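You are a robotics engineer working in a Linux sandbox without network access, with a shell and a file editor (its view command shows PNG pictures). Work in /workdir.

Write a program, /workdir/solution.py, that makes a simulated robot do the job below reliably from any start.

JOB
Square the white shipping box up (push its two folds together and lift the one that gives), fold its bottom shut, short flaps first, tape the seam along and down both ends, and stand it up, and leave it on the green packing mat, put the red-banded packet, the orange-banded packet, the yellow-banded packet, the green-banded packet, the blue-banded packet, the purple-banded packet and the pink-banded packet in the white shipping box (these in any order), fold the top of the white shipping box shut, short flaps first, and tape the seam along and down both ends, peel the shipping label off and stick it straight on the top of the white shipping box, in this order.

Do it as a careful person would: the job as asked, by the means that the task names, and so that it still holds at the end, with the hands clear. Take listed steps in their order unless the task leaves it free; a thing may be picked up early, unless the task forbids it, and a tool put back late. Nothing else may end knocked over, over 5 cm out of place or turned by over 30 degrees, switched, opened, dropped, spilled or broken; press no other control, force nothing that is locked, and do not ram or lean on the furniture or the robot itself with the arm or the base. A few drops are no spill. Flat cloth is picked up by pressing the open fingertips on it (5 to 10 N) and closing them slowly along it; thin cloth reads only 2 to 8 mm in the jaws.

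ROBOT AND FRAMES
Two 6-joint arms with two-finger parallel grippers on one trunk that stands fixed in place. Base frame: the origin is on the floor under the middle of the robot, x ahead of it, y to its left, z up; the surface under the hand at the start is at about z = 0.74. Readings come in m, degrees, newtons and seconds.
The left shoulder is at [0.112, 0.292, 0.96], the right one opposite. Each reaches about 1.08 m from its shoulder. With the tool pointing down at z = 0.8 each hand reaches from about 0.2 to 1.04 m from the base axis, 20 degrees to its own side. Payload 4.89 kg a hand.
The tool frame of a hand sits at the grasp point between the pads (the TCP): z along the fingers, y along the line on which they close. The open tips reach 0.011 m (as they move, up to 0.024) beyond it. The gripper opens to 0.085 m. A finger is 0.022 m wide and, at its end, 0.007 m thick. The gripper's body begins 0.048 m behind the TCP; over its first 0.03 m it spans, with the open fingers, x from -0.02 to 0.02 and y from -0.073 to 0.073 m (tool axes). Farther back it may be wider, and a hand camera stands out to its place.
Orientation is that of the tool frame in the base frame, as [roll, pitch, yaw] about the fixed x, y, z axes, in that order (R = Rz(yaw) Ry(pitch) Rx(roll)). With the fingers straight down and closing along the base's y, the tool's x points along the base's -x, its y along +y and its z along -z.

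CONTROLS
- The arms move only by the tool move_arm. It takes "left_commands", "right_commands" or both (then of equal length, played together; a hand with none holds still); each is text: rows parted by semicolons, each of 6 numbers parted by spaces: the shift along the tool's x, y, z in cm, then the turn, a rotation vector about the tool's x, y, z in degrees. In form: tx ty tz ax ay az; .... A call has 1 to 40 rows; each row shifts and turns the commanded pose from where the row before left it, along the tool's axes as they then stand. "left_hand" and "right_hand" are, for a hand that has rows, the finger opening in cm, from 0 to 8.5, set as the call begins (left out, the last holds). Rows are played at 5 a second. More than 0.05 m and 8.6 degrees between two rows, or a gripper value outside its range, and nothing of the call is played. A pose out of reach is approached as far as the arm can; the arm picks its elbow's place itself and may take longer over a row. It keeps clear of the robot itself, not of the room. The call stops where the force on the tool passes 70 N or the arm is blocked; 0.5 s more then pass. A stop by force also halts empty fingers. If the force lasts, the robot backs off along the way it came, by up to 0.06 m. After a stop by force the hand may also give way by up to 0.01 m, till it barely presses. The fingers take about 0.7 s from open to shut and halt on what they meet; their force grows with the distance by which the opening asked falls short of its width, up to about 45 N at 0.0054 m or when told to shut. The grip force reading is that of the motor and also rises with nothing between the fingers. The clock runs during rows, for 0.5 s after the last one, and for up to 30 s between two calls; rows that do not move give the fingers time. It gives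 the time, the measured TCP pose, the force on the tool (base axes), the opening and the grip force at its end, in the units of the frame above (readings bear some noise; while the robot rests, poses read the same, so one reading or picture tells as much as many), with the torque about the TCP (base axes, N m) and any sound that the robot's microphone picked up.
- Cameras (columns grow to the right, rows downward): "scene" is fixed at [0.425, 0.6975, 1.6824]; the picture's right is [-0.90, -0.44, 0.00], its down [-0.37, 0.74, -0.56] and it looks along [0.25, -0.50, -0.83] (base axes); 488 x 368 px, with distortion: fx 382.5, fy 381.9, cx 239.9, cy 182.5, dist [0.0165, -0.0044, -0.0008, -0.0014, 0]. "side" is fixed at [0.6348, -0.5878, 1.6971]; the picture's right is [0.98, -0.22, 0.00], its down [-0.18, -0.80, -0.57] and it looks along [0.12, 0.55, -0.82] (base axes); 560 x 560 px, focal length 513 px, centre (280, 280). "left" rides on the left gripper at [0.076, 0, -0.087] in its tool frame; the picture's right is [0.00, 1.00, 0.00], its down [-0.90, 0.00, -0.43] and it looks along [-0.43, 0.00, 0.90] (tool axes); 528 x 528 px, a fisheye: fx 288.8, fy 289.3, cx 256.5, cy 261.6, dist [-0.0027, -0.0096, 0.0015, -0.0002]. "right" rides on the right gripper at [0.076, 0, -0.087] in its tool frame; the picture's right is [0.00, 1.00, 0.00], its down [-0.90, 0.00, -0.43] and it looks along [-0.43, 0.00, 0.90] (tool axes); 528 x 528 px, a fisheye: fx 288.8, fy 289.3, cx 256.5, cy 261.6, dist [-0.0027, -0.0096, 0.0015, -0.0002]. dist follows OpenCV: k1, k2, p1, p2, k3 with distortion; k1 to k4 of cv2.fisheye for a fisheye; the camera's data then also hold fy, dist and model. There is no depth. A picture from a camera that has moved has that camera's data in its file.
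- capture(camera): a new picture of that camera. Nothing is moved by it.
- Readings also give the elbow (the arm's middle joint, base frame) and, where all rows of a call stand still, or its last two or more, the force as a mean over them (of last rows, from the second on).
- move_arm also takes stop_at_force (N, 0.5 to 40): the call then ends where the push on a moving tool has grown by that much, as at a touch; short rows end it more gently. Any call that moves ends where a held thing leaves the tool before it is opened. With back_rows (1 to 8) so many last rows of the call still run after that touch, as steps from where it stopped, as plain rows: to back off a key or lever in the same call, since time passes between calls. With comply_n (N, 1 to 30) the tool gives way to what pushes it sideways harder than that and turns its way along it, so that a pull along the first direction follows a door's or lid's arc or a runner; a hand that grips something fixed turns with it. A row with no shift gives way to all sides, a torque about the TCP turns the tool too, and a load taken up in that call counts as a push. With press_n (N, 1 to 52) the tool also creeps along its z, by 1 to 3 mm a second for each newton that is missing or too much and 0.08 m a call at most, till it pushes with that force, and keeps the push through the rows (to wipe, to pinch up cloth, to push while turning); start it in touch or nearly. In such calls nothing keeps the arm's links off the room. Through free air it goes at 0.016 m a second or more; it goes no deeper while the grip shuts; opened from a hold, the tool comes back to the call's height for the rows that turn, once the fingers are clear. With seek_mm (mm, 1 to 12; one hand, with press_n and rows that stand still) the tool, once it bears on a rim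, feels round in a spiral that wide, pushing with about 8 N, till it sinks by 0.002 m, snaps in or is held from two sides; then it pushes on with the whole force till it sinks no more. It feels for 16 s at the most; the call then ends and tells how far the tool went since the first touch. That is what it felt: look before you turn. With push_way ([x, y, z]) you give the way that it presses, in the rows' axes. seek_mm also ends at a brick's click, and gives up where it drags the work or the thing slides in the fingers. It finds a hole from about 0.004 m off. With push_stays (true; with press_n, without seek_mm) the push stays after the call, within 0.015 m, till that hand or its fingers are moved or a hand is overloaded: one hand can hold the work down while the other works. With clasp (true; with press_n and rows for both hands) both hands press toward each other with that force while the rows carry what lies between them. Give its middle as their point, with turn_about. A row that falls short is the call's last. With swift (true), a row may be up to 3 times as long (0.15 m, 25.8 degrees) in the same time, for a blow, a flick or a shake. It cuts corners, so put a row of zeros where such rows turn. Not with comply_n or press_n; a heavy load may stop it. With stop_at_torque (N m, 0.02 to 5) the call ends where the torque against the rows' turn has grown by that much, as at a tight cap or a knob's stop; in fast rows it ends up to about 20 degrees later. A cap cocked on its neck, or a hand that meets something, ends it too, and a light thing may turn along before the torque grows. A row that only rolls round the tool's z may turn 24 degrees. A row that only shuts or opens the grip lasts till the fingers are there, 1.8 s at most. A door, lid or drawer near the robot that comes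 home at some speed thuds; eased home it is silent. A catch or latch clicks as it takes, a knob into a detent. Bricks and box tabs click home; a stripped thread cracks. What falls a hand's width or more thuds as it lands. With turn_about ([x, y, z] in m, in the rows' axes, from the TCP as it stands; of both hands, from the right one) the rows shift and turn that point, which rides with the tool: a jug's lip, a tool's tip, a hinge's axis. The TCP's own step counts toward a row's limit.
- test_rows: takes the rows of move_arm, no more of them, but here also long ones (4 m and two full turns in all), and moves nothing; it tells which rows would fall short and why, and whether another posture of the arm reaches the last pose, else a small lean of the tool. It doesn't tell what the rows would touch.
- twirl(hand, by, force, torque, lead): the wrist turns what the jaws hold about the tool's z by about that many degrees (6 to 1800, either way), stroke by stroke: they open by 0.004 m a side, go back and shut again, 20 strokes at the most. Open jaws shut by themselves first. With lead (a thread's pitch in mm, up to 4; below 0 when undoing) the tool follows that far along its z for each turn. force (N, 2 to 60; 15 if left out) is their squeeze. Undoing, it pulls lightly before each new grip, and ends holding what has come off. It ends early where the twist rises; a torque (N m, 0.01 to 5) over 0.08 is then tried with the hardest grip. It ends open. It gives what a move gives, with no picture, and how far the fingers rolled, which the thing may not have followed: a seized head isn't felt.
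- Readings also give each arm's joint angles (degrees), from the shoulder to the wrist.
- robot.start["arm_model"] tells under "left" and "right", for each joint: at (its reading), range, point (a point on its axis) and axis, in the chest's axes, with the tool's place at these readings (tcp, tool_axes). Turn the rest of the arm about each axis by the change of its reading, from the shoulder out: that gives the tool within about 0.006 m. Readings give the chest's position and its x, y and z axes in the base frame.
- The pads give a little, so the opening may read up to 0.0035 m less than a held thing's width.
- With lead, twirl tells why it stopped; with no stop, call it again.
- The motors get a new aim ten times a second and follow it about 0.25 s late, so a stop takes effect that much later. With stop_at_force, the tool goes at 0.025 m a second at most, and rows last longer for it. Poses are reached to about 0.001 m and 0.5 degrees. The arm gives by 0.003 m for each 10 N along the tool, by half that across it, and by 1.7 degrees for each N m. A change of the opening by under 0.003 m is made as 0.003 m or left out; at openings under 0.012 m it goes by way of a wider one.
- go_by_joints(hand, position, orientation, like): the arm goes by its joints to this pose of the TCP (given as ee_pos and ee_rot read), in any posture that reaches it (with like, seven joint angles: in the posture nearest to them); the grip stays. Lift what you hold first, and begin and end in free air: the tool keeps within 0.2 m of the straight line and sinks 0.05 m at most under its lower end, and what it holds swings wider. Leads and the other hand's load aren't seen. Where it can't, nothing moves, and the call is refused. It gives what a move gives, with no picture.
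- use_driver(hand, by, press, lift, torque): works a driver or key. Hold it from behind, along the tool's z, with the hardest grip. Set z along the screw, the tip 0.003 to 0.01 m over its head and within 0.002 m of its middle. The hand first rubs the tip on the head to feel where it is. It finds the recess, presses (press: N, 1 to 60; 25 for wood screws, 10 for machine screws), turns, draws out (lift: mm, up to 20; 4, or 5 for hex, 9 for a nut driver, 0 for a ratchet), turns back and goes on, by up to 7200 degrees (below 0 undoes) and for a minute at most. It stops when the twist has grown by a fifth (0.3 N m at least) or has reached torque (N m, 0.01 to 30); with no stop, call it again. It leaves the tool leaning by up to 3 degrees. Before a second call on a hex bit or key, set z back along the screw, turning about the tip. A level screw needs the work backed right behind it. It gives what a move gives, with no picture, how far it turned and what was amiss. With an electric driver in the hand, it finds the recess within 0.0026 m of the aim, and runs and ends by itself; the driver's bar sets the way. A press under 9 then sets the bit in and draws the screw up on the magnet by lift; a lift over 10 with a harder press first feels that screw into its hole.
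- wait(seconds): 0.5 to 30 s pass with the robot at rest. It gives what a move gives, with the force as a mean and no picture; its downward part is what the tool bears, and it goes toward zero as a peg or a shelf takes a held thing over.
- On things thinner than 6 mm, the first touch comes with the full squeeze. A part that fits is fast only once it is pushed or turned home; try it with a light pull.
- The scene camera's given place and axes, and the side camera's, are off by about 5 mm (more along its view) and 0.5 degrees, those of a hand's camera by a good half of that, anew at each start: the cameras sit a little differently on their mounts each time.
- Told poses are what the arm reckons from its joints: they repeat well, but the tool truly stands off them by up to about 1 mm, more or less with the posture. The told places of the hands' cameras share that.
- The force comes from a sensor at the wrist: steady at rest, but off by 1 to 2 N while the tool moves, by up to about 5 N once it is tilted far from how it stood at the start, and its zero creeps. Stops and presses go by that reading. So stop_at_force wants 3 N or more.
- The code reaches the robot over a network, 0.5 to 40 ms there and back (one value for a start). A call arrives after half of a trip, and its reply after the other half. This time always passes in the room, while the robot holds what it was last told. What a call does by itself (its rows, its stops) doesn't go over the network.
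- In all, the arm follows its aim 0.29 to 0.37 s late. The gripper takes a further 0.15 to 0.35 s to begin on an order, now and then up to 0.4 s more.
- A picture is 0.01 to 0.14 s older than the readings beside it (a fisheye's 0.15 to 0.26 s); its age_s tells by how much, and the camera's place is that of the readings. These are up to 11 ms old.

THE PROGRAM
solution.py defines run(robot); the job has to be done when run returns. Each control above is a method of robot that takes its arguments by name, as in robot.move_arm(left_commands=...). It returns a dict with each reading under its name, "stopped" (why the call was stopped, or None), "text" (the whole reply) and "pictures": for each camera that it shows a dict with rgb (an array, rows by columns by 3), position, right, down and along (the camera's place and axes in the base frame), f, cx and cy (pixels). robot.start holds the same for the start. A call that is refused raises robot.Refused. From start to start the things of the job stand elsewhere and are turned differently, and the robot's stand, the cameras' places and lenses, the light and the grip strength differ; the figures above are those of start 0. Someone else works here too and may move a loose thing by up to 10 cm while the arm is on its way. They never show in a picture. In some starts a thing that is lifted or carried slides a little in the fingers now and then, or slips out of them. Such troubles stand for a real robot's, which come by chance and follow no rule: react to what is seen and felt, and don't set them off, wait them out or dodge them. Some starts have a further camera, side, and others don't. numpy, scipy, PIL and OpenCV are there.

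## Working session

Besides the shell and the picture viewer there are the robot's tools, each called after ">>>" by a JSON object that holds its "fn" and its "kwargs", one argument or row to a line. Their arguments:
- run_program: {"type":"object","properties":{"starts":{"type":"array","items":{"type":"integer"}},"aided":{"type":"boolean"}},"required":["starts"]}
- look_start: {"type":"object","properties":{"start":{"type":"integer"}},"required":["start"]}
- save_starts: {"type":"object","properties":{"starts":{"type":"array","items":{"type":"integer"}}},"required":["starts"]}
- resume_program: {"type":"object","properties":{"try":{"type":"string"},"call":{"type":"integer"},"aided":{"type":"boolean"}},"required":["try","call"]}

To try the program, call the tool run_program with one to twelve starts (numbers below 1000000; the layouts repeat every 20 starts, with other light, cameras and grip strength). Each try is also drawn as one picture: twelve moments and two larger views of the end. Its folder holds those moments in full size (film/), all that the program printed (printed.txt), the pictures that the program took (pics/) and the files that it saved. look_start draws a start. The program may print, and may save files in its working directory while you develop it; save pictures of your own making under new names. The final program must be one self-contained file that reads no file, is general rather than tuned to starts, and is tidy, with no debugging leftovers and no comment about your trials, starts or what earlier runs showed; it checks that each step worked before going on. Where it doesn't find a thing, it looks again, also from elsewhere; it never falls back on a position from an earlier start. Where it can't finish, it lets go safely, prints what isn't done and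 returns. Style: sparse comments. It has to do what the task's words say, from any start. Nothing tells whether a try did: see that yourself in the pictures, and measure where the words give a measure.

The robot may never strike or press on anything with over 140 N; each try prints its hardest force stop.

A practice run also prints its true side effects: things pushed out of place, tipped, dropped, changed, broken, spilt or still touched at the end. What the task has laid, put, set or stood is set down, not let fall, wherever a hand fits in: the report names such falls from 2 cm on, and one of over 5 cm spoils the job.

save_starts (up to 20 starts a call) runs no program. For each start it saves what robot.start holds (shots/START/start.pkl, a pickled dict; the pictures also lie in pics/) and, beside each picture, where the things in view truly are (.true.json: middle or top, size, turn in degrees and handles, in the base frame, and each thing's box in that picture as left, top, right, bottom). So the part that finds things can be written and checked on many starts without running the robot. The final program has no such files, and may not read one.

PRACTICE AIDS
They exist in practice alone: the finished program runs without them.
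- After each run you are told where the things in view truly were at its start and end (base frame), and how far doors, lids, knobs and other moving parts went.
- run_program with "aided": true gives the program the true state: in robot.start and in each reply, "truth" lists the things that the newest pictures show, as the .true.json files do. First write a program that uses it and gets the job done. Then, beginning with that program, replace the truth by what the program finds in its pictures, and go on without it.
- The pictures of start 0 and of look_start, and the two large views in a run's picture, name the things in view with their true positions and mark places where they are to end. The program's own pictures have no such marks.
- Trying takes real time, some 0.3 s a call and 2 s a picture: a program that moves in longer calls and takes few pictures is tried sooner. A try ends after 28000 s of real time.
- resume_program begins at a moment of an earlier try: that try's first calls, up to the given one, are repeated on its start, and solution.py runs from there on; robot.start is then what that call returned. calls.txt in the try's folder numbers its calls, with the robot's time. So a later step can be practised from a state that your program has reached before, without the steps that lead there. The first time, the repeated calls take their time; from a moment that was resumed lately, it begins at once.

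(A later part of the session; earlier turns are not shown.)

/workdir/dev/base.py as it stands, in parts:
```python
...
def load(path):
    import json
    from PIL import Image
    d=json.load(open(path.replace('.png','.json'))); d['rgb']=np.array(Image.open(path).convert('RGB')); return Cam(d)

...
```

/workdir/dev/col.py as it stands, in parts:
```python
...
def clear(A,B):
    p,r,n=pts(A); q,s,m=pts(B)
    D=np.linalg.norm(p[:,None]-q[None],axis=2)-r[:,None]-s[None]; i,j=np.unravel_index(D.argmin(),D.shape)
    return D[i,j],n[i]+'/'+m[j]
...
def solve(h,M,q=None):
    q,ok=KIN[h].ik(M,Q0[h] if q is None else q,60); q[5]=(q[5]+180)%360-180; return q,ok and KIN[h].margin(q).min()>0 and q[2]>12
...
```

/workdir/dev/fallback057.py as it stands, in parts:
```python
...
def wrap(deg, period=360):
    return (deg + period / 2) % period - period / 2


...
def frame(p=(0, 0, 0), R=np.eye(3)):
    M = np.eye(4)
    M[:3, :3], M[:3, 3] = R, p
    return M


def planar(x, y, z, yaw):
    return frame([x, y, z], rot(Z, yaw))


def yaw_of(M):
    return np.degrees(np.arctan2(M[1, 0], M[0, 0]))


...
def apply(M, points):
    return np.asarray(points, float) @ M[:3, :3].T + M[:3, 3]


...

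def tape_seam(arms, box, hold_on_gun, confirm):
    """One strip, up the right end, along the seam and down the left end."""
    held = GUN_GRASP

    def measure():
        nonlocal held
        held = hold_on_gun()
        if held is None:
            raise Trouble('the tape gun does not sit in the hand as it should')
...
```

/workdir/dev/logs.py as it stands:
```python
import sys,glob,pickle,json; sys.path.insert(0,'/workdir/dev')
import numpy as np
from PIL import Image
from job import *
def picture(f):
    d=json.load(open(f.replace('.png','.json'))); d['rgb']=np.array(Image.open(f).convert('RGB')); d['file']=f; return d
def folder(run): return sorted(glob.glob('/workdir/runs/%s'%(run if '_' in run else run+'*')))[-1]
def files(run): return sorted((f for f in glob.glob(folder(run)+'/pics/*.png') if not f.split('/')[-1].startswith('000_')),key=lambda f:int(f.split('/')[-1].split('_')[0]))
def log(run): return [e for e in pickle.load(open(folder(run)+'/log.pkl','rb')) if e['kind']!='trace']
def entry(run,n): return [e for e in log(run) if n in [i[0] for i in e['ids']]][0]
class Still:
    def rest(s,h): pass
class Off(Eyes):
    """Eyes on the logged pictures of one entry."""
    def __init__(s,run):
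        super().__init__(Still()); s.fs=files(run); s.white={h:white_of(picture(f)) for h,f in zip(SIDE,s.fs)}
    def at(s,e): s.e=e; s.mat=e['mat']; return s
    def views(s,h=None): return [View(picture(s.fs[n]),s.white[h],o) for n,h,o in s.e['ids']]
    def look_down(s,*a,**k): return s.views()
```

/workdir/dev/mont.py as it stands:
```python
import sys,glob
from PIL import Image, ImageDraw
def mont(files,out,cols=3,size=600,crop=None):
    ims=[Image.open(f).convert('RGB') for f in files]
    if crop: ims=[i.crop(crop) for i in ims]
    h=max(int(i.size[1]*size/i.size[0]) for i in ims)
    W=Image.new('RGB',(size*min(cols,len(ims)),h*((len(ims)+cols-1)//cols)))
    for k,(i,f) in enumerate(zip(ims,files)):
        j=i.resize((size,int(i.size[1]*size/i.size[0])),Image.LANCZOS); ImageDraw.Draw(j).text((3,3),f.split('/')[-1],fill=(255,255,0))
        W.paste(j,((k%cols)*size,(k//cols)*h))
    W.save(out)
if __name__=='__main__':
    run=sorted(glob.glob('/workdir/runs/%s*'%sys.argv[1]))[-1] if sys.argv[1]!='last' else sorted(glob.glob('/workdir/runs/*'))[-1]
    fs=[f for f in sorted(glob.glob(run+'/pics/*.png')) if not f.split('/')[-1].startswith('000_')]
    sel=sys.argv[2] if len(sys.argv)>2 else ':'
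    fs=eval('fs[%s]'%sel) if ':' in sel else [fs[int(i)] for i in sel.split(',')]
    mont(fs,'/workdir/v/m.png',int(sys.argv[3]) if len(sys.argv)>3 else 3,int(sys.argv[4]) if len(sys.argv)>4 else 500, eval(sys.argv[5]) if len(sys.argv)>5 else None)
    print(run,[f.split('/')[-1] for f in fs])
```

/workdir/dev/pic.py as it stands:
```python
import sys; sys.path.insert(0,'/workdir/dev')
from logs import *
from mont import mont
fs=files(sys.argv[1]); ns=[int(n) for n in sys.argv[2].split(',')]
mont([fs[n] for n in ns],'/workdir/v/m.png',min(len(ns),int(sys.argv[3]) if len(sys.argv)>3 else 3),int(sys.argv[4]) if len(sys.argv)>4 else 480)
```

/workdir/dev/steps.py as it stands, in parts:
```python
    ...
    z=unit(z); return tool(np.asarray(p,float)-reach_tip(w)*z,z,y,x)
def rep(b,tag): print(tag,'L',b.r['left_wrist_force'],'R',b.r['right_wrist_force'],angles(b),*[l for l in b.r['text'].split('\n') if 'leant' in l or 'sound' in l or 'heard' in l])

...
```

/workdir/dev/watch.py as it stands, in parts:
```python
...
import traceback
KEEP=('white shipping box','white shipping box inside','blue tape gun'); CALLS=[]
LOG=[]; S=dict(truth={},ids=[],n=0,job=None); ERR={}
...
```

```bash
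cd /workdir && cat > dev/tapelog.py <<'E'
import sys; sys.path.insert(0,'/workdir/dev')
from logs import *
def calls(run): return pickle.load(open(folder(run)+'/calls.pkl','rb'))
def pose(c,h): return frame(c[h+'_ee_pos'],Rotation.from_euler('xyz',c[h+'_ee_rot'],degrees=True).as_matrix())
if __name__=='__main__':
    run=sys.argv[1]; lo,hi=(int(v) for v in sys.argv[2:4]) if len(sys.argv)>2 else (0,9999)
    C=calls(run); last=None
    for c in C:
        if 'tape_seam' not in c['where'] or not lo<=c['n']<=hi: continue
        B=c['box']; P=pose(c,'right'); R=B[:3,:3]
        t=c['truth'].get('box inside'); g=c['truth'].get('blue tape gun')
        s=''
        if t:
            T=planar(*t['top'][:2],B[2,3],wrap(t['yaw']+90,180)); e=inv(B)@T; s+=' box%s%4.0f'%((e[:2,3]*1000).round(),yaw_of(e))
        if g:
            gc=apply(inv(P),g['centre'])*1000; s+=' gun%s'%gc.round()
        w=[x for x in c['where'][c['where'].index('tape_seam')+1:] if x not in('go','move','shift','fly')]
        print(c['n'],'%-12s'%'/'.join(w),'tcp',(apply(inv(B),P[:3,3])*1000).round(),'F',(np.array(c['right_wrist_force'])@R).round(1),'M',(np.array(c['right_torque'])@R).round(2),'w%.1f'%(c['right_gripper_width']*1000),'L',(np.array(c['left_wrist_force'])@R).round(),s)
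E
python3 dev/tapelog.py 058_start117
```

```text
96              tcp [   1. -298.  235.] F [-2.5  0.  -3.4] M [-0.03 -0.1  -0.03] w22.1 L [-0.  0. -0.]  box[-4.  6.]   0 gun[ 39. -18.  32.]
97 travel       tcp [  -0. -297.  235.] F [-1.9  0.6 -4. ] M [-0.02 -0.16 -0.09] w22.1 L [ 1.  1. -2.]  box[-4.  6.]   0 gun[ 39. -17.  32.]
100 hold_down    tcp [   0. -297.  235.] F [-1.1  0.5 -3.6] M [-0.03 -0.06 -0.05] w22.1 L [ 1.  0. -2.]  box[-4.  6.]   0 gun[ 39. -17.  32.]
101 hold_down    tcp [   0. -297.  235.] F [-1.4  0.3 -3.8] M [-0.01 -0.09 -0.03] w22.1 L [ 1. -0. 10.]  box[-4.  6.]   0 gun[ 39. -17.  32.]
102 hold_down/press tcp [  -0. -297.  235.] F [-1.2  0.3 -3.7] M [-0.01 -0.06 -0.03] w22.1 L [ 0.  0. 16.]  box[-4.  7.]   0 gun[ 38. -17.  32.]
103 hold_down/press tcp [  -0. -297.  235.] F [-1.3  0.3 -3.7] M [-0.01 -0.07 -0.02] w22.1 L [ 0.  0. 22.]  box[-4.  7.]   0 gun[ 39. -17.  32.]
104              tcp [   3. -334.  100.] F [-2.6  0.4 -3.6] M [-0.14 -0.2  -0.18] w22.1 L [-0.  0. 22.]  box[-4.  7.]   0 gun[ 39. -17.  32.]
106 steer        tcp [   2. -318.  100.] F [-1.7 -0.2 -3.6] M [-0.14 -0.16 -0.05] w22.1 L [-0.  0. 22.]  box[-4.  7.]   0 gun[ 39. -17.  32.]
107 land         tcp [   2. -313.  100.] F [-2.  -0.  -3.9] M [-0.12 -0.2  -0.08] w22.1 L [ 0. -0. 23.]  box[-4.  7.]   0 gun[ 39. -18.  32.]
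108 land/press   tcp [   2. -308.  100.] F [-2.1 -3.5 -3.3] M [-0.31 -0.17 -0.04] w22.1 L [-0.  1. 23.]  box[-4.  7.]   0 gun[ 39. -17.  32.]
109 land/press   tcp [   1. -306.  101.] F [-1.8 -7.1 -3.2] M [-0.69 -0.23 -0.18] w22.1 L [-0.  4. 23.]  box[-4.  8.]   0 gun[ 39. -17.  32.]
110 roll         tcp [   2. -305.  122.] F [-2.1 -5.7 -4.5] M [-0.7  -0.22 -0.1 ] w22.1 L [-0.  5. 22.]  box[-4.  9.]   0 gun[ 39. -17.  32.]
111 roll/press   tcp [   1. -305.  122.] F [-2.  -6.5 -5.1] M [-0.82 -0.23 -0.12] w22.1 L [-0.  6. 23.]  box[-4.  9.]   0 gun[ 39. -18.  32.]
112 roll         tcp [   1. -305.  143.] F [-2.3 -6.  -4.4] M [-0.78 -0.19 -0.11] w22.1 L [-0.  6. 23.]  box[-4.  9.]   0 gun[ 39. -18.  32.]
113 roll/press   tcp [   1. -304.  144.] F [-1.9 -7.8 -4.3] M [-0.86 -0.23 -0.14] w22.4 L [-0.  7. 23.]  box[-4.  9.]   0 gun[ 39. -18.  31.]
115 steer        tcp [  2. -86. 258.] F [-1.1  1.5 -3.4] M [ 0.12 -0.09 -0.07] w22.1 L [ 1.  0. 21.]  box[-4.  7.]   0 gun[ 39. -18.  32.]
116 steer        tcp [  2. -78. 258.] F [-1.9  0.7 -3.6] M [ 0.18 -0.19  0.03] w22.1 L [ 1.  0. 22.]  box[-4.  7.]   0 gun[ 39. -18.  31.]
117 land         tcp [  2. -78. 253.] F [-1.6  0.7 -0.6] M [-0.01 -0.28  0.01] w22.1 L [ 1. -4. 21.]  box[-4.  6.]   0 gun[ 39. -18.  31.]
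118 land/press   tcp [  1. -78. 253.] F [-1.6  1.   2.4] M [-0.04 -0.31  0.05] w22.1 L [ 2. -4. 22.]  box[-4.  6.]   0 gun[ 39. -18.  32.]
119 land/press   tcp [  1. -78. 253.] F [-1.6  0.7  2.5] M [-0.   -0.29  0.07] w22.1 L [ 2. -4. 22.]  box[-4.  6.]   0 gun[ 39. -18.  32.]
120 land/press   tcp [  2. -78. 253.] F [-2.2  1.6  4.3] M [-0.06 -0.31  0.03] w22.1 L [ 2. -4. 21.]  box[-4.  6.]   0 gun[ 39. -17.  32.]
121 land/press   tcp [  2. -78. 253.] F [-1.5  1.9  3.6] M [-0.11 -0.21 -0.07] w22.1 L [ 2. -4. 22.]  box[-4.  6.]   0 gun[ 40. -17.  31.]
122 roll         tcp [  2. -54. 253.] F [-1.2 -0.4  5. ] M [-0.42 -0.18 -0.01] w22.1 L [ 2. -4. 22.]  box[-4.  6.]   0 gun[ 39. -18.  32.]
123 roll/press   tcp [  2. -54. 253.] F [-1.1 -0.2  3.7] M [-0.29 -0.14  0.01] w22.1 L [ 1. -4. 22.]  box[-4.  6.]   0 gun[ 39. -18.  32.]
124 roll         tcp [  2. -25. 253.] F [-1.4 -0.3  2.8] M [-0.26 -0.26  0.04] w22.1 L [ 1. -4. 21.]  box[-4.  6.]   0 gun[ 40. -18.  32.]
125              tcp [  2. -25. 253.] F [-1.2  0.6 -1.1] M [ 0.15 -0.16  0.04] w22.1 L [ 1. -0. -2.]  box[-4.  6.]   0 gun[ 40. -18.  32.]
126              tcp [  2. -25. 253.] F [-1.3  0.5 -3.7] M [ 0.2  -0.14  0.02] w22.1 L [ 1. -0. -2.]  box[-4.  6.]   0 gun[ 40. -18.  32.]
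127 hold_down    tcp [  2. -25. 253.] F [-1.5  0.5 -3.5] M [ 0.21 -0.14  0.03] w22.1 L [ 0. -2. -1.]  box[-4.  6.]   0 gun[ 40. -18.  32.]
128 hold_down    tcp [  2. -25. 253.] F [-1.8  0.5 -3.7] M [ 0.21 -0.17  0.04] w22.1 L [-0. -2.  2.]  box[-4.  6.]   0 gun[ 40. -18.  32.]
129 hold_down/press tcp [  2. -25. 254.] F [-2.   0.5 -3.5] M [ 0.21 -0.19  0.06] w22.1 L [-1. -0. 13.]  box[-2.  6.]   0 gun[ 39. -18.  31.]
130 hold_down/press tcp [  2. -25. 254.] F [-2.1  0.4 -3.5] M [ 0.21 -0.19  0.07] w22.1 L [-1.  1. 22.]  box[-2.  6.]   0 gun[ 39. -18.  32.]
131 roll/press   tcp [  2. -24. 253.] F [-1.3  2.1  2.6] M [-0.05 -0.21 -0.04] w22.1 L [-0. -0. 22.]  box[-2.  6.]   0 gun[ 40. -18.  31.]
132 roll         tcp [  1.  12. 252.] F [-1.   0.1  4.2] M [-0.43 -0.19  0.  ] w22.1 L [-0.  0. 22.]  box[-2.  6.]   0 gun[ 39. -18.  31.]
133 roll         tcp [  1.  50. 252.] F [-1.2 -0.2  6.2] M [-0.46 -0.03 -0.03] w22.1 L [ 0.  0. 22.]  box[-2.  6.]   0 gun[ 39. -18.  31.]
134 roll/press   tcp [  1.  50. 252.] F [-1.4  0.3  4.8] M [-0.41 -0.08 -0.07] w22.1 L [-0.  0. 22.]  box[-2.  6.]   0 gun[ 39. -18.  32.]
135 roll/press   tcp [  2.  50. 252.] F [-1.2  0.3  3.3] M [-0.31 -0.13 -0.06] w22.1 L [-0.  0. 21.]  box[-2.  6.]   0 gun[ 39. -18.  32.]
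136 roll         tcp [  2.  88. 252.] F [-1.3 -0.1  3.7] M [-0.37 -0.16 -0.03] w22.1 L [-0.  0. 22.]  box[-2.  6.]   0 gun[ 39. -18.  32.]
137 roll         tcp [  1. 126. 252.] F [-1.6  0.   4.4] M [-0.55 -0.33 -0.02] w22.1 L [ 0. -0. 21.]  box[-2.  6.]   0 gun[ 40. -18.  31.]
138 roll/press   tcp [  2. 126. 252.] F [-1.7  0.4  3.4] M [-0.45 -0.22 -0.08] w22.1 L [ 0. -0. 22.]  box[-2.  6.]   0 gun[ 39. -18.  32.]
139 roll         tcp [  1. 163. 252.] F [-1.8 -0.2  6.4] M [-0.52 -0.17 -0.01] w22.1 L [-0.  0. 21.]  box[-2.  6.]   0 gun[ 39. -17.  32.]
140 roll/press   tcp [  2. 163. 252.] F [-2.  -0.3  5. ] M [-0.4  -0.17  0.02] w22.1 L [-0.  0. 21.]  box[-2.  6.]   0 gun[ 39. -18.  32.]
141 roll/press   tcp [  2. 163. 252.] F [-1.1  0.4  3.7] M [-0.2  -0.17  0.03] w22.1 L [-0.  1. 22.]  box[-2.  6.]   0 gun[ 39. -18.  32.]
143 steer        tcp [  2. 301. 172.] F [ 0.9 11.9  8.9] M [-0.49 -0.08  0.07] w22.1 L [-2. -1. 22.]  box[-2.  6.]   0 gun[ 40. -18.  30.]
144 land         tcp [  1. 297. 173.] F [-0.7 15.2 10.8] M [-0.33 -0.17  0.02] w22.1 L [-0. -4. 21.]  box[-1.  3.]   1 gun[ 40. -18.  31.]
145 land/press   tcp [  2. 294. 173.] F [-1.  17.4 12.8] M [-0.33 -0.17  0.03] w22.1 L [-0. -6. 21.]  box[1. 1.]   2 gun[ 40. -19.  31.]
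146 land/press   tcp [  2. 294. 174.] F [-0.3 20.1 13.8] M [-0.28 -0.22  0.03] w22.1 L [-0. -7. 20.]  box[1. 1.]   2 gun[ 40. -18.  30.]
147 land/press   tcp [  2. 294. 173.] F [-0.3 17.5 12.4] M [-0.48 -0.31  0.08] w22.1 L [-0. -6. 21.]  box[1. 1.]   2 gun[ 40. -19.  30.]
148 land/press   tcp [  2. 294. 173.] F [-0.7 20.3 13. ] M [-0.41 -0.34  0.02] w22.1 L [-0. -7. 20.]  box[1. 1.]   2 gun[ 40. -18.  30.]
149 land/press   tcp [  2. 294. 173.] F [-0.4 16.9 10.9] M [-0.45 -0.38  0.09] w22.1 L [-0. -6. 20.]  box[1. 1.]   2 gun[ 40. -18.  30.]
150 land/press   tcp [  2. 293. 174.] F [-0.4 20.  13.3] M [-0.3  -0.3   0.08] w22.1 L [-0. -7. 21.]  box[1. 0.]   2 gun[ 40. -18.  30.]
151 land/press   tcp [  2. 294. 173.] F [-0.2 19.9 13.6] M [-0.41 -0.29 -0.01] w22.1 L [-1. -7. 20.]  box[1. 0.]   2 gun[ 40. -18.  30.]
152 land/press   tcp [  2. 294. 173.] F [ 0.1 17.2 11.6] M [-0.44 -0.3   0.02] w22.1 L [-1. -7. 21.]  box[1. 0.]   2 gun[ 40. -18.  30.]
153 land/press   tcp [  2. 294. 173.] F [-0.2 19.  12.6] M [-0.45 -0.29 -0.01] w22.1 L [-0. -7. 20.]  box[1. 0.]   2 gun[ 40. -18.  30.]
154 roll         tcp [  1. 294. 153.] F [-0.5 21.5 18.5] M [-1.36 -0.01  0.09] w25.6 L [-1. -9. 20.]  box[ 9. -7.]   7 gun[ 37. -24.  28.]
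155 roll/press   tcp [  1. 295. 152.] F [ 0.3 17.8 16.2] M [-1.48 -0.05  0.08] w25.9 L [-1. -9. 20.]  box[ 9. -7.]   7 gun[ 38. -24.  28.]
156 roll/press   tcp [  1. 295. 152.] F [ 0.2 17.5 16.1] M [-1.44 -0.06  0.13] w25.9 L [-1. -9. 20.]  box[ 9. -7.]   7 gun[ 38. -24.  28.]
157 roll/press   tcp [  1. 295. 152.] F [ 0.1 19.9 17.3] M [-1.41 -0.12  0.21] w25.9 L [-1. -9. 20.]  box[ 8. -8.]   7 gun[ 37. -24.  29.]
158 roll/press   tcp [  1. 295. 152.] F [-0.4 18.1 15.6] M [-1.49 -0.15  0.18] w25.9 L [-1. -9. 20.]  box[ 8. -8.]   7 gun[ 37. -24.  28.]
159 roll         tcp [  2. 295. 128.] F [ 1.8 22.5 16.6] M [-1.76 -0.09  0.33] w32.0 L [ -5. -10.  20.]  box[ 15. -15.]  13 gun[ 34. -30.  26.]
160 roll/press   tcp [  2. 295. 127.] F [ 2.  13.3 12.8] M [-1.88 -0.16  0.48] w32.0 L [-5. -9. 20.]  box[ 15. -15.]  13 gun[ 34. -30.  26.]
161 roll/press   tcp [  2. 289. 127.] F [ 1.4 13.8 12.4] M [-1.7  -0.07  0.3 ] w32.0 L [ -3. -10.  20.]  box[ 22. -20.]  16 gun[ 34. -30.  25.]
162 roll/press   tcp [  2. 284. 127.] F [ 0.4 13.4 11.6] M [-1.66 -0.03  0.21] w32.3 L [ -3. -10.  19.]  box[ 27. -23.]  19 gun[ 33. -30.  26.]
```

```bash
cd /workdir && for r in 114 119 107; do echo $r; python3 dev/tapelog.py 058_start$r | awk '/steer/{n++} {print n, $0}' | awk '$1>=3' | grep -v -E "tcp \[ *-?[0-9]+\. +-?[0-9]+\. 25[0-9]\.\]" | cut -c1-170 | head -48; done
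```

```text
114
 103              tcp [   1. -296.  235.] F [ 0.1  3.  -3.3] M [-0.31  0.31 -0.46] w22.1 L [-0.  0.  0.]  box[-3.  3.]  -0 gun[ 40. -17.  32.]
 104 travel       tcp [   1. -296.  235.] F [ 0.1  2.4 -3.7] M [-0.27  0.26 -0.39] w22.1 L [-3.  0.  1.]  box[-3.  3.]  -0 gun[ 40. -17.  32.]
 107 hold_down    tcp [   1. -296.  236.] F [-0.1  2.9 -3.9] M [-0.28  0.23 -0.47] w22.1 L [-3.  0.  1.]  box[-3.  3.]  -0 gun[ 40. -17.  32.]
 108 hold_down    tcp [   1. -296.  236.] F [-0.1  2.5 -3.9] M [-0.25  0.23 -0.41] w22.1 L [-3. -0. 13.]  box[-3.  6.]  -0 gun[ 40. -17.  32.]
 109 hold_down/press tcp [   1. -296.  236.] F [ 0.1  2.8 -4.1] M [-0.26  0.22 -0.44] w22.1 L [-4. -0. 18.]  box[-3.  5.]  -0 gun[ 40. -18.  33.]
 110 hold_down/press tcp [   1. -296.  236.] F [ 0.2  2.6 -4.1] M [-0.26  0.22 -0.43] w22.1 L [-3.  0. 25.]  box[-2.  5.]  -0 gun[ 39. -18.  33.]
 111              tcp [   2. -334.   99.] F [-0.6  3.4 -2.9] M [-0.49  0.19 -0.44] w22.1 L [-3.  0. 25.]  box[-2.  5.]  -0 gun[ 40. -18.  32.]
4 153 steer        tcp [  1. 299. 169.] F [ 0.8  3.5 -3.7] M [ 0.55  0.29 -0.28] w22.1 L [-4.  3. 22.]  box[-1.  4.]   1 gun[ 42. -16.  32.]
4 154 land         tcp [  0. 296. 169.] F [ 0.7  7.6 -4.5] M [ 0.95  0.22 -0.2 ] w22.3 L [-3.  3. 22.]  box[-2.  3.]   1 gun[ 42. -15.  32.]
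4 155 land/press   tcp [ -0. 294. 169.] F [ 0.5  9.  -3.4] M [ 1.1   0.19 -0.11] w22.8 L [-3.  3. 22.]  box[-2.  3.]   1 gun[ 42. -15.  32.]
4 156 land/press   tcp [  0. 293. 169.] F [ 1.1  9.1 -3.7] M [ 1.1   0.21 -0.17] w23.2 L [-3.  3. 21.]  box[-2.  3.]   1 gun[ 43. -15.  31.]
4 157 land/press   tcp [ -0. 291. 169.] F [ 1.2  8.8 -4. ] M [ 1.17  0.17 -0.09] w23.7 L [-3.  3. 22.]  box[-2.  3.]   1 gun[ 42. -14.  31.]
4 158 land/press   tcp [  0. 290. 169.] F [ 1.   9.6 -3.8] M [ 1.14  0.19 -0.19] w23.9 L [-3.  3. 22.]  box[-2.  3.]   1 gun[ 43. -14.  31.]
4 159 roll         tcp [  0. 289. 147.] F [ 0.5  8.8 -2.7] M [ 1.2   0.27 -0.11] w24.4 L [-3.  3. 21.]  box[-2.  3.]   1 gun[ 44. -13.  30.]
4 160 roll/press   tcp [ -0. 288. 146.] F [ 1.   9.3 -3.1] M [ 1.23  0.22 -0.11] w24.4 L [-3.  2. 21.]  box[-2.  3.]   1 gun[ 44. -13.  30.]
4 161 roll/press   tcp [  0. 287. 147.] F [ 1.   9.3 -3.7] M [ 1.19  0.2  -0.17] w25.3 L [-3.  2. 21.]  box[-2.  3.]   1 gun[ 44. -12.  30.]
4 162 roll/press   tcp [ -0. 285. 146.] F [ 1.   9.2 -3.5] M [ 1.21  0.19 -0.13] w25.5 L [-3.  2. 21.]  box[-2.  3.]   1 gun[ 44. -11.  30.]
4 163 roll/press   tcp [  0. 284. 146.] F [ 1.1  9.5 -3.6] M [ 1.16  0.21 -0.24] w26.0 L [-3.  2. 21.]  box[-2.  3.]   1 gun[ 45. -11.  30.]
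4 164 roll/press   tcp [ -0. 283. 146.] F [ 0.2  8.8 -4.9] M [ 1.12  0.12 -0.18] w26.5 L [-4.  2. 21.]  box[-2.  3.]   1 gun[ 45. -10.  30.]
4 165 roll/press   tcp [  0. 281. 146.] F [ 0.3  8.9 -3.4] M [ 1.22  0.2  -0.11] w26.9 L [-3.  2. 21.]  box[-2.  3.]   1 gun[ 45. -10.  29.]
4 166 roll/press   tcp [ -0. 280. 146.] F [ 1.4  9.3 -3.7] M [ 1.21  0.17 -0.19] w27.6 L [-3.  2. 21.]  box[-2.  3.]   1 gun[45. -9. 30.]
4 167 roll/press   tcp [  0. 278. 146.] F [ 0.9  9.3 -3.1] M [ 1.25  0.24 -0.21] w28.1 L [-3.  2. 21.]  box[-2.  3.]   1 gun[46. -8. 30.]
4 168 roll/press   tcp [ -0. 278. 146.] F [ 1.2 10.  -3.7] M [ 1.18  0.19 -0.29] w28.3 L [-3.  2. 21.]  box[-2.  3.]   1 gun[46. -8. 30.]
4 169 roll         tcp [ -0. 277. 124.] F [ 0.4  8.9 -3.2] M [ 1.2   0.22 -0.22] w28.3 L [-3.  2. 21.]  box[-2.  3.]   1 gun[46. -8. 29.]
4 170 roll/press   tcp [ -0. 275. 123.] F [ 0.9  9.3 -3.5] M [ 1.24  0.19 -0.25] w29.2 L [-4.  2. 21.]  box[-2.  3.]   1 gun[47. -6. 29.]
4 171 roll/press   tcp [ -0. 275. 123.] F [ 0.8  9.4 -3.5] M [ 1.21  0.17 -0.26] w29.2 L [-4.  2. 21.]  box[-2.  3.]   1 gun[47. -6. 29.]
4 172 roll/press   tcp [ -0. 273. 124.] F [ 1.3  9.2 -4.2] M [ 1.2   0.08 -0.21] w29.7 L [-4.  1. 21.]  box[-2.  3.]   1 gun[47. -6. 28.]
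4 173 roll/press   tcp [  0. 272. 123.] F [ 0.5  7.8 -4.4] M [ 1.27  0.16 -0.14] w29.9 L [-3.  2. 22.]  box[-2.  3.]   1 gun[47. -5. 28.]
4 174 roll/press   tcp [ -0. 270. 123.] F [ 1.4  8.7 -3.4] M [ 1.31  0.22 -0.21] w30.8 L [-3.  1. 21.]  box[-1.  2.]   1 gun[48. -4. 28.]
4 175 roll/press   tcp [ -0. 268. 124.] F [ 1.3  9.3 -3.3] M [ 1.32  0.18 -0.23] w31.3 L [-3.  1. 21.]  box[-1.  2.]   1 gun[48. -3. 28.]
4 176 roll/press   tcp [ -0. 267. 123.] F [ 1.2  9.  -4. ] M [ 1.26  0.18 -0.26] w31.5 L [-3.  1. 21.]  box[-1.  2.]   1 gun[48. -3. 28.]
119
 99              tcp [  -0. -298.  235.] F [-1.3  3.5 -3.2] M [-0.25  0.02 -0.55] w22.1 L [ 0. -1. -0.]  box[-5.  0.]  -0 gun[ 44. -18.  31.]
 100 travel       tcp [   0. -298.  235.] F [-2.  3. -3.] M [-0.21 -0.01 -0.51] w22.1 L [ 1. -0.  0.]  box[-5.  0.]  -0 gun[ 43. -19.  31.]
 103 hold_down    tcp [   0. -298.  235.] F [-2.2  3.3 -2.6] M [-0.25  0.03 -0.55] w22.1 L [ 1. -1.  0.]  box[-5.  0.]  -0 gun[ 43. -18.  31.]
 104 hold_down    tcp [  -0. -298.  236.] F [-2.   3.4 -2.3] M [-0.26  0.09 -0.58] w22.1 L [ 1. -2. 12.]  box[-6.  1.]  -0 gun[ 43. -19.  31.]
 105 hold_down/press tcp [  -0. -298.  236.] F [-2.4  3.4 -2.1] M [-0.28  0.09 -0.58] w22.1 L [-0. -2. 18.]  box[-5.  0.]  -0 gun[ 43. -19.  32.]
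 106 hold_down/press tcp [  -0. -298.  236.] F [-2.4  3.3 -2. ] M [-0.26  0.09 -0.57] w22.1 L [-0. -1. 23.]  box[-5.  0.]  -0 gun[ 44. -18.  31.]
 107 hold_down/press tcp [  -0. -298.  236.] F [-2.2  3.3 -2.2] M [-0.27  0.1  -0.57] w22.1 L [-0. -1. 25.]  box[-5.  0.]  -0 gun[ 44. -18.  31.]
 108              tcp [   0. -333.  100.] F [-1.7  4.  -3.4] M [-0.4  -0.1  -0.68] w22.1 L [ 0. -1. 25.]  box[-5.  0.]  -0 gun[ 44. -19.  31.]
4 144 steer        tcp [  1. 297. 172.] F [-2.4  4.  -4.4] M [ 0.5  -0.26  0.02] w22.1 L [ 1.  1. 21.]  box[-4.  0.]   1 gun[ 44. -17.  32.]
4 145 land         tcp [  1. 294. 172.] F [-2.9  7.4 -4. ] M [ 0.9  -0.19  0.11] w22.4 L [ 0.  1. 21.]  box[-4.  0.]   1 gun[ 44. -16.  31.]
4 146 land/press   tcp [  1. 292. 173.] F [-1.9  9.9 -3. ] M [ 1.19 -0.13  0.06] w22.4 L [ 1. -0. 21.]  box[-3. -1.]   1 gun[ 45. -16.  31.]
4 147 land/press   tcp [  1. 292. 173.] F [-1.9 10.5 -2.9] M [ 1.24 -0.17  0.08] w22.4 L [ 1. -1. 21.]  box[-4. -1.]   1 gun[ 45. -15.  31.]
4 148 roll         tcp [  0. 291. 150.] F [-1.6 10.7 -3.2] M [ 1.27 -0.22  0.12] w22.4 L [ 0. -1. 21.]  box[-4. -1.]   1 gun[ 45. -15.  31.]
4 149 roll         tcp [  0. 291. 127.] F [-1.6 10.3 -3.3] M [ 1.21 -0.22  0.15] w22.8 L [ 0. -2. 21.]  box[-4. -1.]   1 gun[ 45. -15.  31.]
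5 151 steer        tcp [  2. 266. 163.] F [-2.3  2.2 -3.9] M [ 0.17 -0.16 -0.1 ] w22.4 L [ 0. -1. 21.]  box[-4. -1.]   1 gun[ 46. -16.  31.]
5 152              tcp [ -18. -175.  338.] F [-2.2  1.5 -3.6] M [ 0.01 -0.18 -0.22] w22.4 L [ 0. -2. 20.]  box[-4. -1.]   1 gun[ 45. -17.  31.]
5 153              tcp [ -17. -176.  337.] F [-1.3  2.3 -3.5] M [-0.07 -0.08 -0.29] w22.4 L [ 1. -1. -2.]  box[-4. -1.]   1 gun[ 45. -17.  31.]
107
 107              tcp [  -0. -298.  235.] F [-2.1 -0.5 -0.7] M [-0.1   0.39  0.01] w21.8 L [-0. -0.  0.]  box[-0.  6.]   2 gun[ 37. -17.  31.]
 108 travel       tcp [  -0. -298.  235.] F [-1.7 -1.1 -1. ] M [-0.08  0.39  0.08] w21.8 L [-1. -1. -0.]  box[-0.  6.]   2 gun[ 37. -17.  31.]
 111 hold_down    tcp [  -0. -298.  235.] F [-1.6 -1.1 -0.7] M [-0.08  0.43  0.09] w21.8 L [-1. -1.  1.]  box[-0.  6.]   2 gun[ 37. -17.  31.]
 112 hold_down    tcp [  -0. -297.  236.] F [-1.6 -1.  -0.8] M [-0.08  0.42  0.09] w21.8 L [-2. -2. 12.]  box[-1.  7.]   2 gun[ 37. -18.  31.]
 113 hold_down/press tcp [  -1. -297.  236.] F [-1.4 -0.8 -0.7] M [-0.09  0.43  0.06] w21.8 L [-2. -2. 17.]  box[-0.  8.]   2 gun[ 37. -18.  31.]
 114 hold_down/press tcp [  -1. -297.  236.] F [-1.4 -1.1 -0.6] M [-0.07  0.46  0.1 ] w21.8 L [-2. -1. 23.]  box[-1.  7.]   2 gun[ 38. -17.  31.]
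 115 hold_down/press tcp [  -1. -297.  236.] F [-2.  -0.9 -1. ] M [-0.07  0.36  0.06] w21.8 L [-1. -1. 27.]  box[-0.  8.]   2 gun[ 37. -17.  31.]
 116              tcp [   1. -333.  100.] F [-2.1  0.5  0.1] M [-0.51  0.37 -0.2 ] w21.8 L [-1. -1. 27.]  box[-0.  8.]   2 gun[ 37. -17.  31.]
4 152 steer        tcp [  2. 255. 218.] F [ 0.2 -3.2 -3. ] M [0.6  0.11 0.33] w21.8 L [-3. -1. 23.]  box[1. 6.]   2 gun[ 38. -17.  30.]
4 202              tcp [  -0. -298.  235.] F [-2.1 -0.8 -0.9] M [-0.08  0.37  0.06] w21.8 L [-1. -0.  1.]  box[1. 4.]  -0 gun[ 39. -17.  30.]
4 203 travel       tcp [   0. -298.  235.] F [-1.8 -0.3 -0.9] M [-0.12  0.37 -0.01] w21.8 L [-0. -1.  0.]  box[1. 4.]  -0 gun[ 39. -17.  30.]
4 206 hold_down    tcp [  -0. -298.  235.] F [-1.6 -0.9 -1.3] M [-0.07  0.33  0.05] w21.8 L [-0. -2.  1.]  box[1. 4.]  -0 gun[ 39. -18.  29.]
4 207 hold_down    tcp [  -0. -298.  235.] F [-1.7 -0.9 -0.9] M [-0.08  0.37  0.07] w21.8 L [-0. -2. 10.]  box[1. 4.]  -0 gun[ 39. -18.  30.]
4 208 hold_down/press tcp [  -0. -298.  235.] F [-1.8 -0.8 -0.9] M [-0.08  0.37  0.06] w21.8 L [-2. -1. 19.]  box[1. 4.]  -0 gun[ 38. -18.  29.]
4 209 hold_down/press tcp [  -0. -298.  236.] F [-2.  -1.  -0.9] M [-0.07  0.34  0.07] w21.8 L [-1. -0. 25.]  box[1. 4.]  -0 gun[ 39. -17.  29.]
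4 210              tcp [   2. -334.  100.] F [-2.7  0.3  0.3] M [-0.49  0.37 -0.2 ] w21.8 L [-1. -0. 26.]  box[1. 5.]  -0 gun[ 39. -17.  30.]
5 212 steer        tcp [   1. -318.  100.] F [-2.2 -0.9  0.3] M [-0.44  0.38 -0.02] w21.8 L [-1. -1. 25.]  box[1. 5.]  -0 gun[ 39. -17.  30.]
5 213 land         tcp [   1. -313.  100.] F [-2.2 -1.  -0.5] M [-0.39  0.27 -0.04] w21.8 L [-1. -1. 25.]  box[1. 5.]  -0 gun[ 39. -17.  29.]
5 214 land/press   tcp [   1. -308.  100.] F [-2. -5.  0.] M [-0.72  0.33 -0.1 ] w21.8 L [-2.  1. 26.]  box[1. 5.]  -0 gun[ 39. -17.  29.]
5 215 land/press   tcp [   1. -307.  101.] F [-2.2 -7.6  0.3] M [-1.    0.26 -0.23] w21.8 L [-2.  2. 26.]  box[1. 5.]  -0 gun[ 39. -18.  30.]
5 216 roll         tcp [   0. -307.  122.] F [-2.6 -5.4 -1.5] M [-0.97  0.24 -0.17] w21.8 L [-1.  3. 26.]  box[2. 6.]  -0 gun[ 39. -17.  30.]
5 217 roll/press   tcp [  -0. -305.  123.] F [-2.5 -9.6  0.7] M [-1.2   0.28 -0.26] w21.8 L [-2.  5. 26.]  box[1. 6.]  -0 gun[ 39. -17.  29.]
5 218 roll/press   tcp [   1. -306.  122.] F [-3.2 -6.2 -0.6] M [-1.1   0.29 -0.18] w21.8 L [-1.  4. 26.]  box[2. 6.]  -0 gun[ 39. -18.  29.]
5 219 roll/press   tcp [   1. -305.  123.] F [-2.6 -8.3  0.3] M [-1.18  0.3  -0.22] w21.8 L [-1.  4. 26.]  box[2. 6.]  -0 gun[ 38. -18.  29.]
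5 220 roll         tcp [   0. -304.  143.] F [-2.5 -7.3 -1.6] M [-1.17  0.25 -0.11] w22.6 L [-2.  5. 26.]  box[1. 6.]  -0 gun[ 38. -18.  30.]
8 244 steer        tcp [  1. 298. 172.] F [ 0.1 -1.7 -2.3] M [0.65 0.14 0.34] w21.8 L [-2. -1. 25.]  box[3. 4.]  -0 gun[ 40. -17.  29.]
8 245 land         tcp [  0. 294. 172.] F [ 0.4  0.9 -3.3] M [1.2  0.15 0.42] w22.6 L [-2. -1. 25.]  box[3. 4.]  -0 gun[ 41. -16.  29.]
8 246 land/press   tcp [  1. 291. 172.] F [ 0.3  5.  -2. ] M [1.52 0.12 0.46] w22.6 L [-2. -2. 25.]  box[3. 4.]  -0 gun[ 40. -16.  29.]
8 247 roll         tcp [  1. 291. 149.] F [ 0.6  4.1 -1.9] M [1.51 0.16 0.48] w22.9 L [-2. -2. 25.]  box[3. 4.]  -0 gun[ 40. -15.  28.]
8 248 roll/press   tcp [  0. 290. 150.] F [ 0.4  5.4 -1.9] M [1.62 0.11 0.53] w22.9 L [-2. -2. 25.]  box[3. 4.]   1 gun[ 40. -15.  29.]
8 249 roll         tcp [  0. 290. 127.] F [ 0.7  6.  -1.7] M [1.6  0.13 0.46] w22.9 L [-2. -2. 25.]  box[3. 4.]   1 gun[ 41. -15.  29.]
9 251 steer        tcp [  2. 266. 164.] F [ 0.1 -3.  -3.7] M [0.5  0.1  0.32] w22.6 L [-1. -1. 25.]  box[3. 4.]   1 gun[ 41. -16.  29.]
9 252              tcp [ -16. -177.  333.] F [-0.8 -1.2 -2.7] M [0.21 0.15 0.14] w21.8 L [-2. -0. 26.]  box[3. 4.]   1 gun[ 40. -16.  29.]
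9 253              tcp [ -16. -177.  332.] F [-0.5 -1.3 -2.3] M [0.23 0.2  0.15] w21.8 L [-2. -3.  1.]  box[2. 4.]   1 gun[ 40. -17.  29.]
```

```bash
cd /workdir; python3 - <<'E'
import sys; sys.path.insert(0,'/workdir/dev')
from tapelog import *
for c in calls('058_start117'):
    if c['n'] in (141,143,144,150,154,159):
        print(c['n'],c['clock'],c['stopped'],np.round(c['right_joint angles'] if 'right_joint angles' in c else 0))
        for k,t in c['truth'].items(): print('   ',k,{a:b for a,b in t.items() if a not in('name',)})
print(c.keys())
E
ls runs/058_start117/film; python3 dev/pic.py 058_start117 35,36,37 3 520
```

```text
141 321.3 None [ 35.  12.   0. 106. 170.  98. -24.]
    box {'centre': [0.609, -0.124, 0.876], 'size': [0.26, 0.101, 0.004], 'yaw': -46.0, 'tilt': 90, 'foot_top_z': [0.826, 0.927]}
    box inside {'top': [0.671, -0.064, 0.921], 'size': [0.248, 0.158], 'yaw': -46.0}
    blue tape gun {'centre': [0.589, 0.025, 1.09], 'size': [0.307, 0.125, 0.058], 'yaw': -46.0, 'tilt': 90, 'foot_top_z': [0.925, 1.256], 'handles': [[0.551, 0.064, 1.168]]}
143 327.3 None [ 58.  35.   0. 101. 199. 139. -48.]
    box {'centre': [0.609, -0.125, 0.876], 'size': [0.26, 0.101, 0.004], 'yaw': -46.0, 'tilt': 90, 'foot_top_z': [0.826, 0.927]}
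    box inside {'top': [0.671, -0.064, 0.921], 'size': [0.248, 0.158], 'yaw': -46.0}
    blue tape gun {'centre': [0.505, 0.112, 1.042], 'size': [0.307, 0.125, 0.058], 'yaw': -47.0, 'tilt': 90, 'foot_top_z': [0.917, 1.166], 'handles': [[0.443, 0.179, 1.068]]}
144 328.9 None [ 58.  34.   0. 101. 199. 139. -48.]
    box {'centre': [0.612, -0.126, 0.876], 'size': [0.26, 0.101, 0.004], 'yaw': -45.0, 'tilt': 90, 'foot_top_z': [0.826, 0.927]}
    box inside {'top': [0.674, -0.065, 0.921], 'size': [0.248, 0.158], 'yaw': -45.0}
    blue tape gun {'centre': [0.507, 0.109, 1.042], 'size': [0.307, 0.125, 0.058], 'yaw': -47.0, 'tilt': 90, 'foot_top_z': [0.917, 1.168], 'handles': [[0.445, 0.176, 1.069]]}
150 337.5 None [ 58.  34.   0. 102. 200. 138. -48.]
    box {'centre': [0.617, -0.128, 0.876], 'size': [0.26, 0.101, 0.004], 'yaw': -44.0, 'tilt': 90, 'foot_top_z': [0.826, 0.927]}
    box inside {'top': [0.677, -0.066, 0.921], 'size': [0.248, 0.158], 'yaw': -44.0}
    blue tape gun {'centre': [0.509, 0.107, 1.043], 'size': [0.307, 0.125, 0.058], 'yaw': -47.0, 'tilt': 90, 'foot_top_z': [0.918, 1.169], 'handles': [[0.448, 0.174, 1.07]]}
154 343.8 None [ 58.  37.   0. 102. 203. 139. -50.]
    box {'centre': [0.633, -0.134, 0.876], 'size': [0.26, 0.101, 0.004], 'yaw': -39.0, 'tilt': 90, 'foot_top_z': [0.826, 0.927]}
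    box inside {'top': [0.688, -0.066, 0.921], 'size': [0.248, 0.158], 'yaw': -39.0}
    blue tape gun {'centre': [0.508, 0.107, 1.031], 'size': [0.307, 0.125, 0.058], 'yaw': -50.0, 'tilt': 83, 'foot_top_z': [0.919, 1.142], 'handles': [[0.446, 0.177, 1.045]]}
159 351.6 None [ 58.  40.   0. 102. 207. 139. -52.]
    box {'centre': [0.65, -0.14, 0.876], 'size': [0.26, 0.101, 0.004], 'yaw': -33.0, 'tilt': 90, 'foot_top_z': [0.826, 0.927]}
    box inside {'top': [0.698, -0.067, 0.921], 'size': [0.248, 0.158], 'yaw': -33.0}
    blue tape gun {'centre': [0.508, 0.109, 1.014], 'size': [0.307, 0.125, 0.058], 'yaw': -51.0, 'tilt': 78, 'foot_top_z': [0.919, 1.109], 'handles': [[0.445, 0.18, 1.015]]}
dict_keys(['n', 'name', 'where', 'stopped', 'clock', 'left_ee_pos', 'left_ee_rot', 'left_wrist_force', 'left_mean force', 'left_torque', 'left_gripper_width', 'left_grip_force', 'left_joint angles', 'left_elbow', 'right_ee_pos', 'right_ee_rot', 'right_wrist_force', 'right_mean force', 'right_torque', 'right_gripper_width', 'right_grip_force', 'right_joint angles', 'right_elbow', "left joints allow a turn about the tool's z of", "right joints allow a turn about the tool's z of", 'chest position', 'chest axes', 'truth', 'box'])
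00_0s.png
01_30s.png
02_53s.png
03_90s.png
04_118s.png
05_159s.png
06_193s.png
07_246s.png
08_304s.png
09_379s.png
10_478s.png
11_579s.png
```

View /workdir/v/m.png

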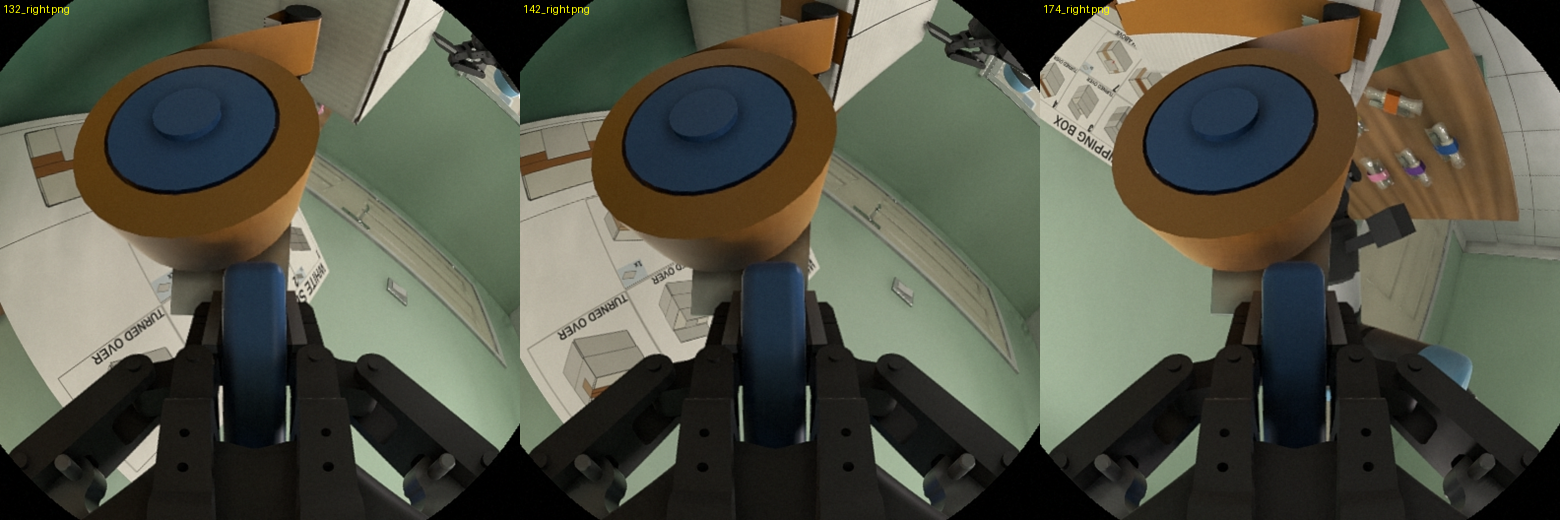

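```bash
cd /workdir && cat > /tmp/c1.py <<'E'
import sys; sys.path.insert(0,'/workdir/dev')
from tapelog import *
import col
def caps(c,h):
    q=np.array(c[h+'_joint angles'])[[0,1,3,4,5,6]] if len(c[h+'_joint angles'])==7 else c[h+'_joint angles']
    qq,ok=col.solve(h,pose(c,h)); return col.caps(h,qq,c[h+'_gripper_width'])
for run,ns in (('058_start107',(152,244,249)),('058_start114',(153,176)),('058_start119',(144,149)),('058_start117',(143,159))):
    for c in calls(run):
        if c['n'] in ns:
            L,R=caps(c,'left'),caps(c,'right')
            res=sorted((col.clear([a],[b]) for a in L for b in R),key=lambda x:x[0])[:4]
            print(run,c['n'],c['box'][:2,3].round(3),round(yaw_of(c['box']),1),[(round(d*1000),n) for d,n in res],'Lelbow',c['left_elbow'],'Relbow',c['right_elbow'])
E
python3 /tmp/c1.py
```

```text
058_start107 152 [ 0.766 -0.001] 42.2 [(30, 'elb/w2'), (36, 'elb/w3'), (46, 'up/w2'), (49, 'up/w3')] Lelbow [0.329, 0.416, 1.289] Relbow [0.2169, -0.2299, 1.306]
058_start107 244 [ 0.764 -0.006] 42.2 [(28, 'up/w2'), (31, 'up/w3'), (58, 'elb/w2'), (71, 'elb/w3')] Lelbow [0.328, 0.4139, 1.2891] Relbow [0.227, -0.1769, 1.266]
058_start107 249 [ 0.764 -0.006] 42.2 [(60, 'up/w3'), (61, 'up/w2'), (81, 'cam/fin'), (97, 'cam/fin')] Lelbow [0.3289, 0.414, 1.2889] Relbow [0.2399, -0.169, 1.2512]
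058_start114 153 [ 0.724 -0.   ] 45.1 [(30, 'up/w2'), (32, 'up/w3'), (75, 'up/w1'), (90, 'elb/w2')] Lelbow [0.288, 0.4159, 1.319] Relbow [0.2039, -0.1827, 1.282]
058_start114 176 [ 0.724 -0.   ] 45.1 [(64, 'cam/fin'), (80, 'up/w2'), (80, 'up/w3'), (84, 'cam/fin')] Lelbow [0.288, 0.4159, 1.319] Relbow [0.2239, -0.1798, 1.2699]
058_start119 144 [0.728 0.007] 45.2 [(33, 'up/w2'), (35, 'up/w3'), (77, 'up/w1'), (92, 'elb/w2')] Lelbow [0.2899, 0.4192, 1.3181] Relbow [0.207, -0.1821, 1.2801]
058_start119 149 [0.728 0.007] 45.2 [(60, 'up/w3'), (61, 'up/w2'), (82, 'cam/fin'), (98, 'cam/fin')] Lelbow [0.2899, 0.4192, 1.3181] Relbow [0.2201, -0.1691, 1.2639]
058_start117 143 [ 0.677 -0.067] 43.7 [(54, 'up/w2'), (60, 'up/w3'), (91, 'w1/fin'), (93, 'cam/fin')] Lelbow [0.2699, 0.3941, 1.3281] Relbow [0.1811, -0.2112, 1.3098]
058_start117 159 [ 0.677 -0.067] 43.7 [(74, 'up/w2'), (78, 'up/w3'), (83, 'cam/fin'), (101, 'cam/fin')] Lelbow [0.2721, 0.3931, 1.328] Relbow [0.1991, -0.1859, 1.2861]
```

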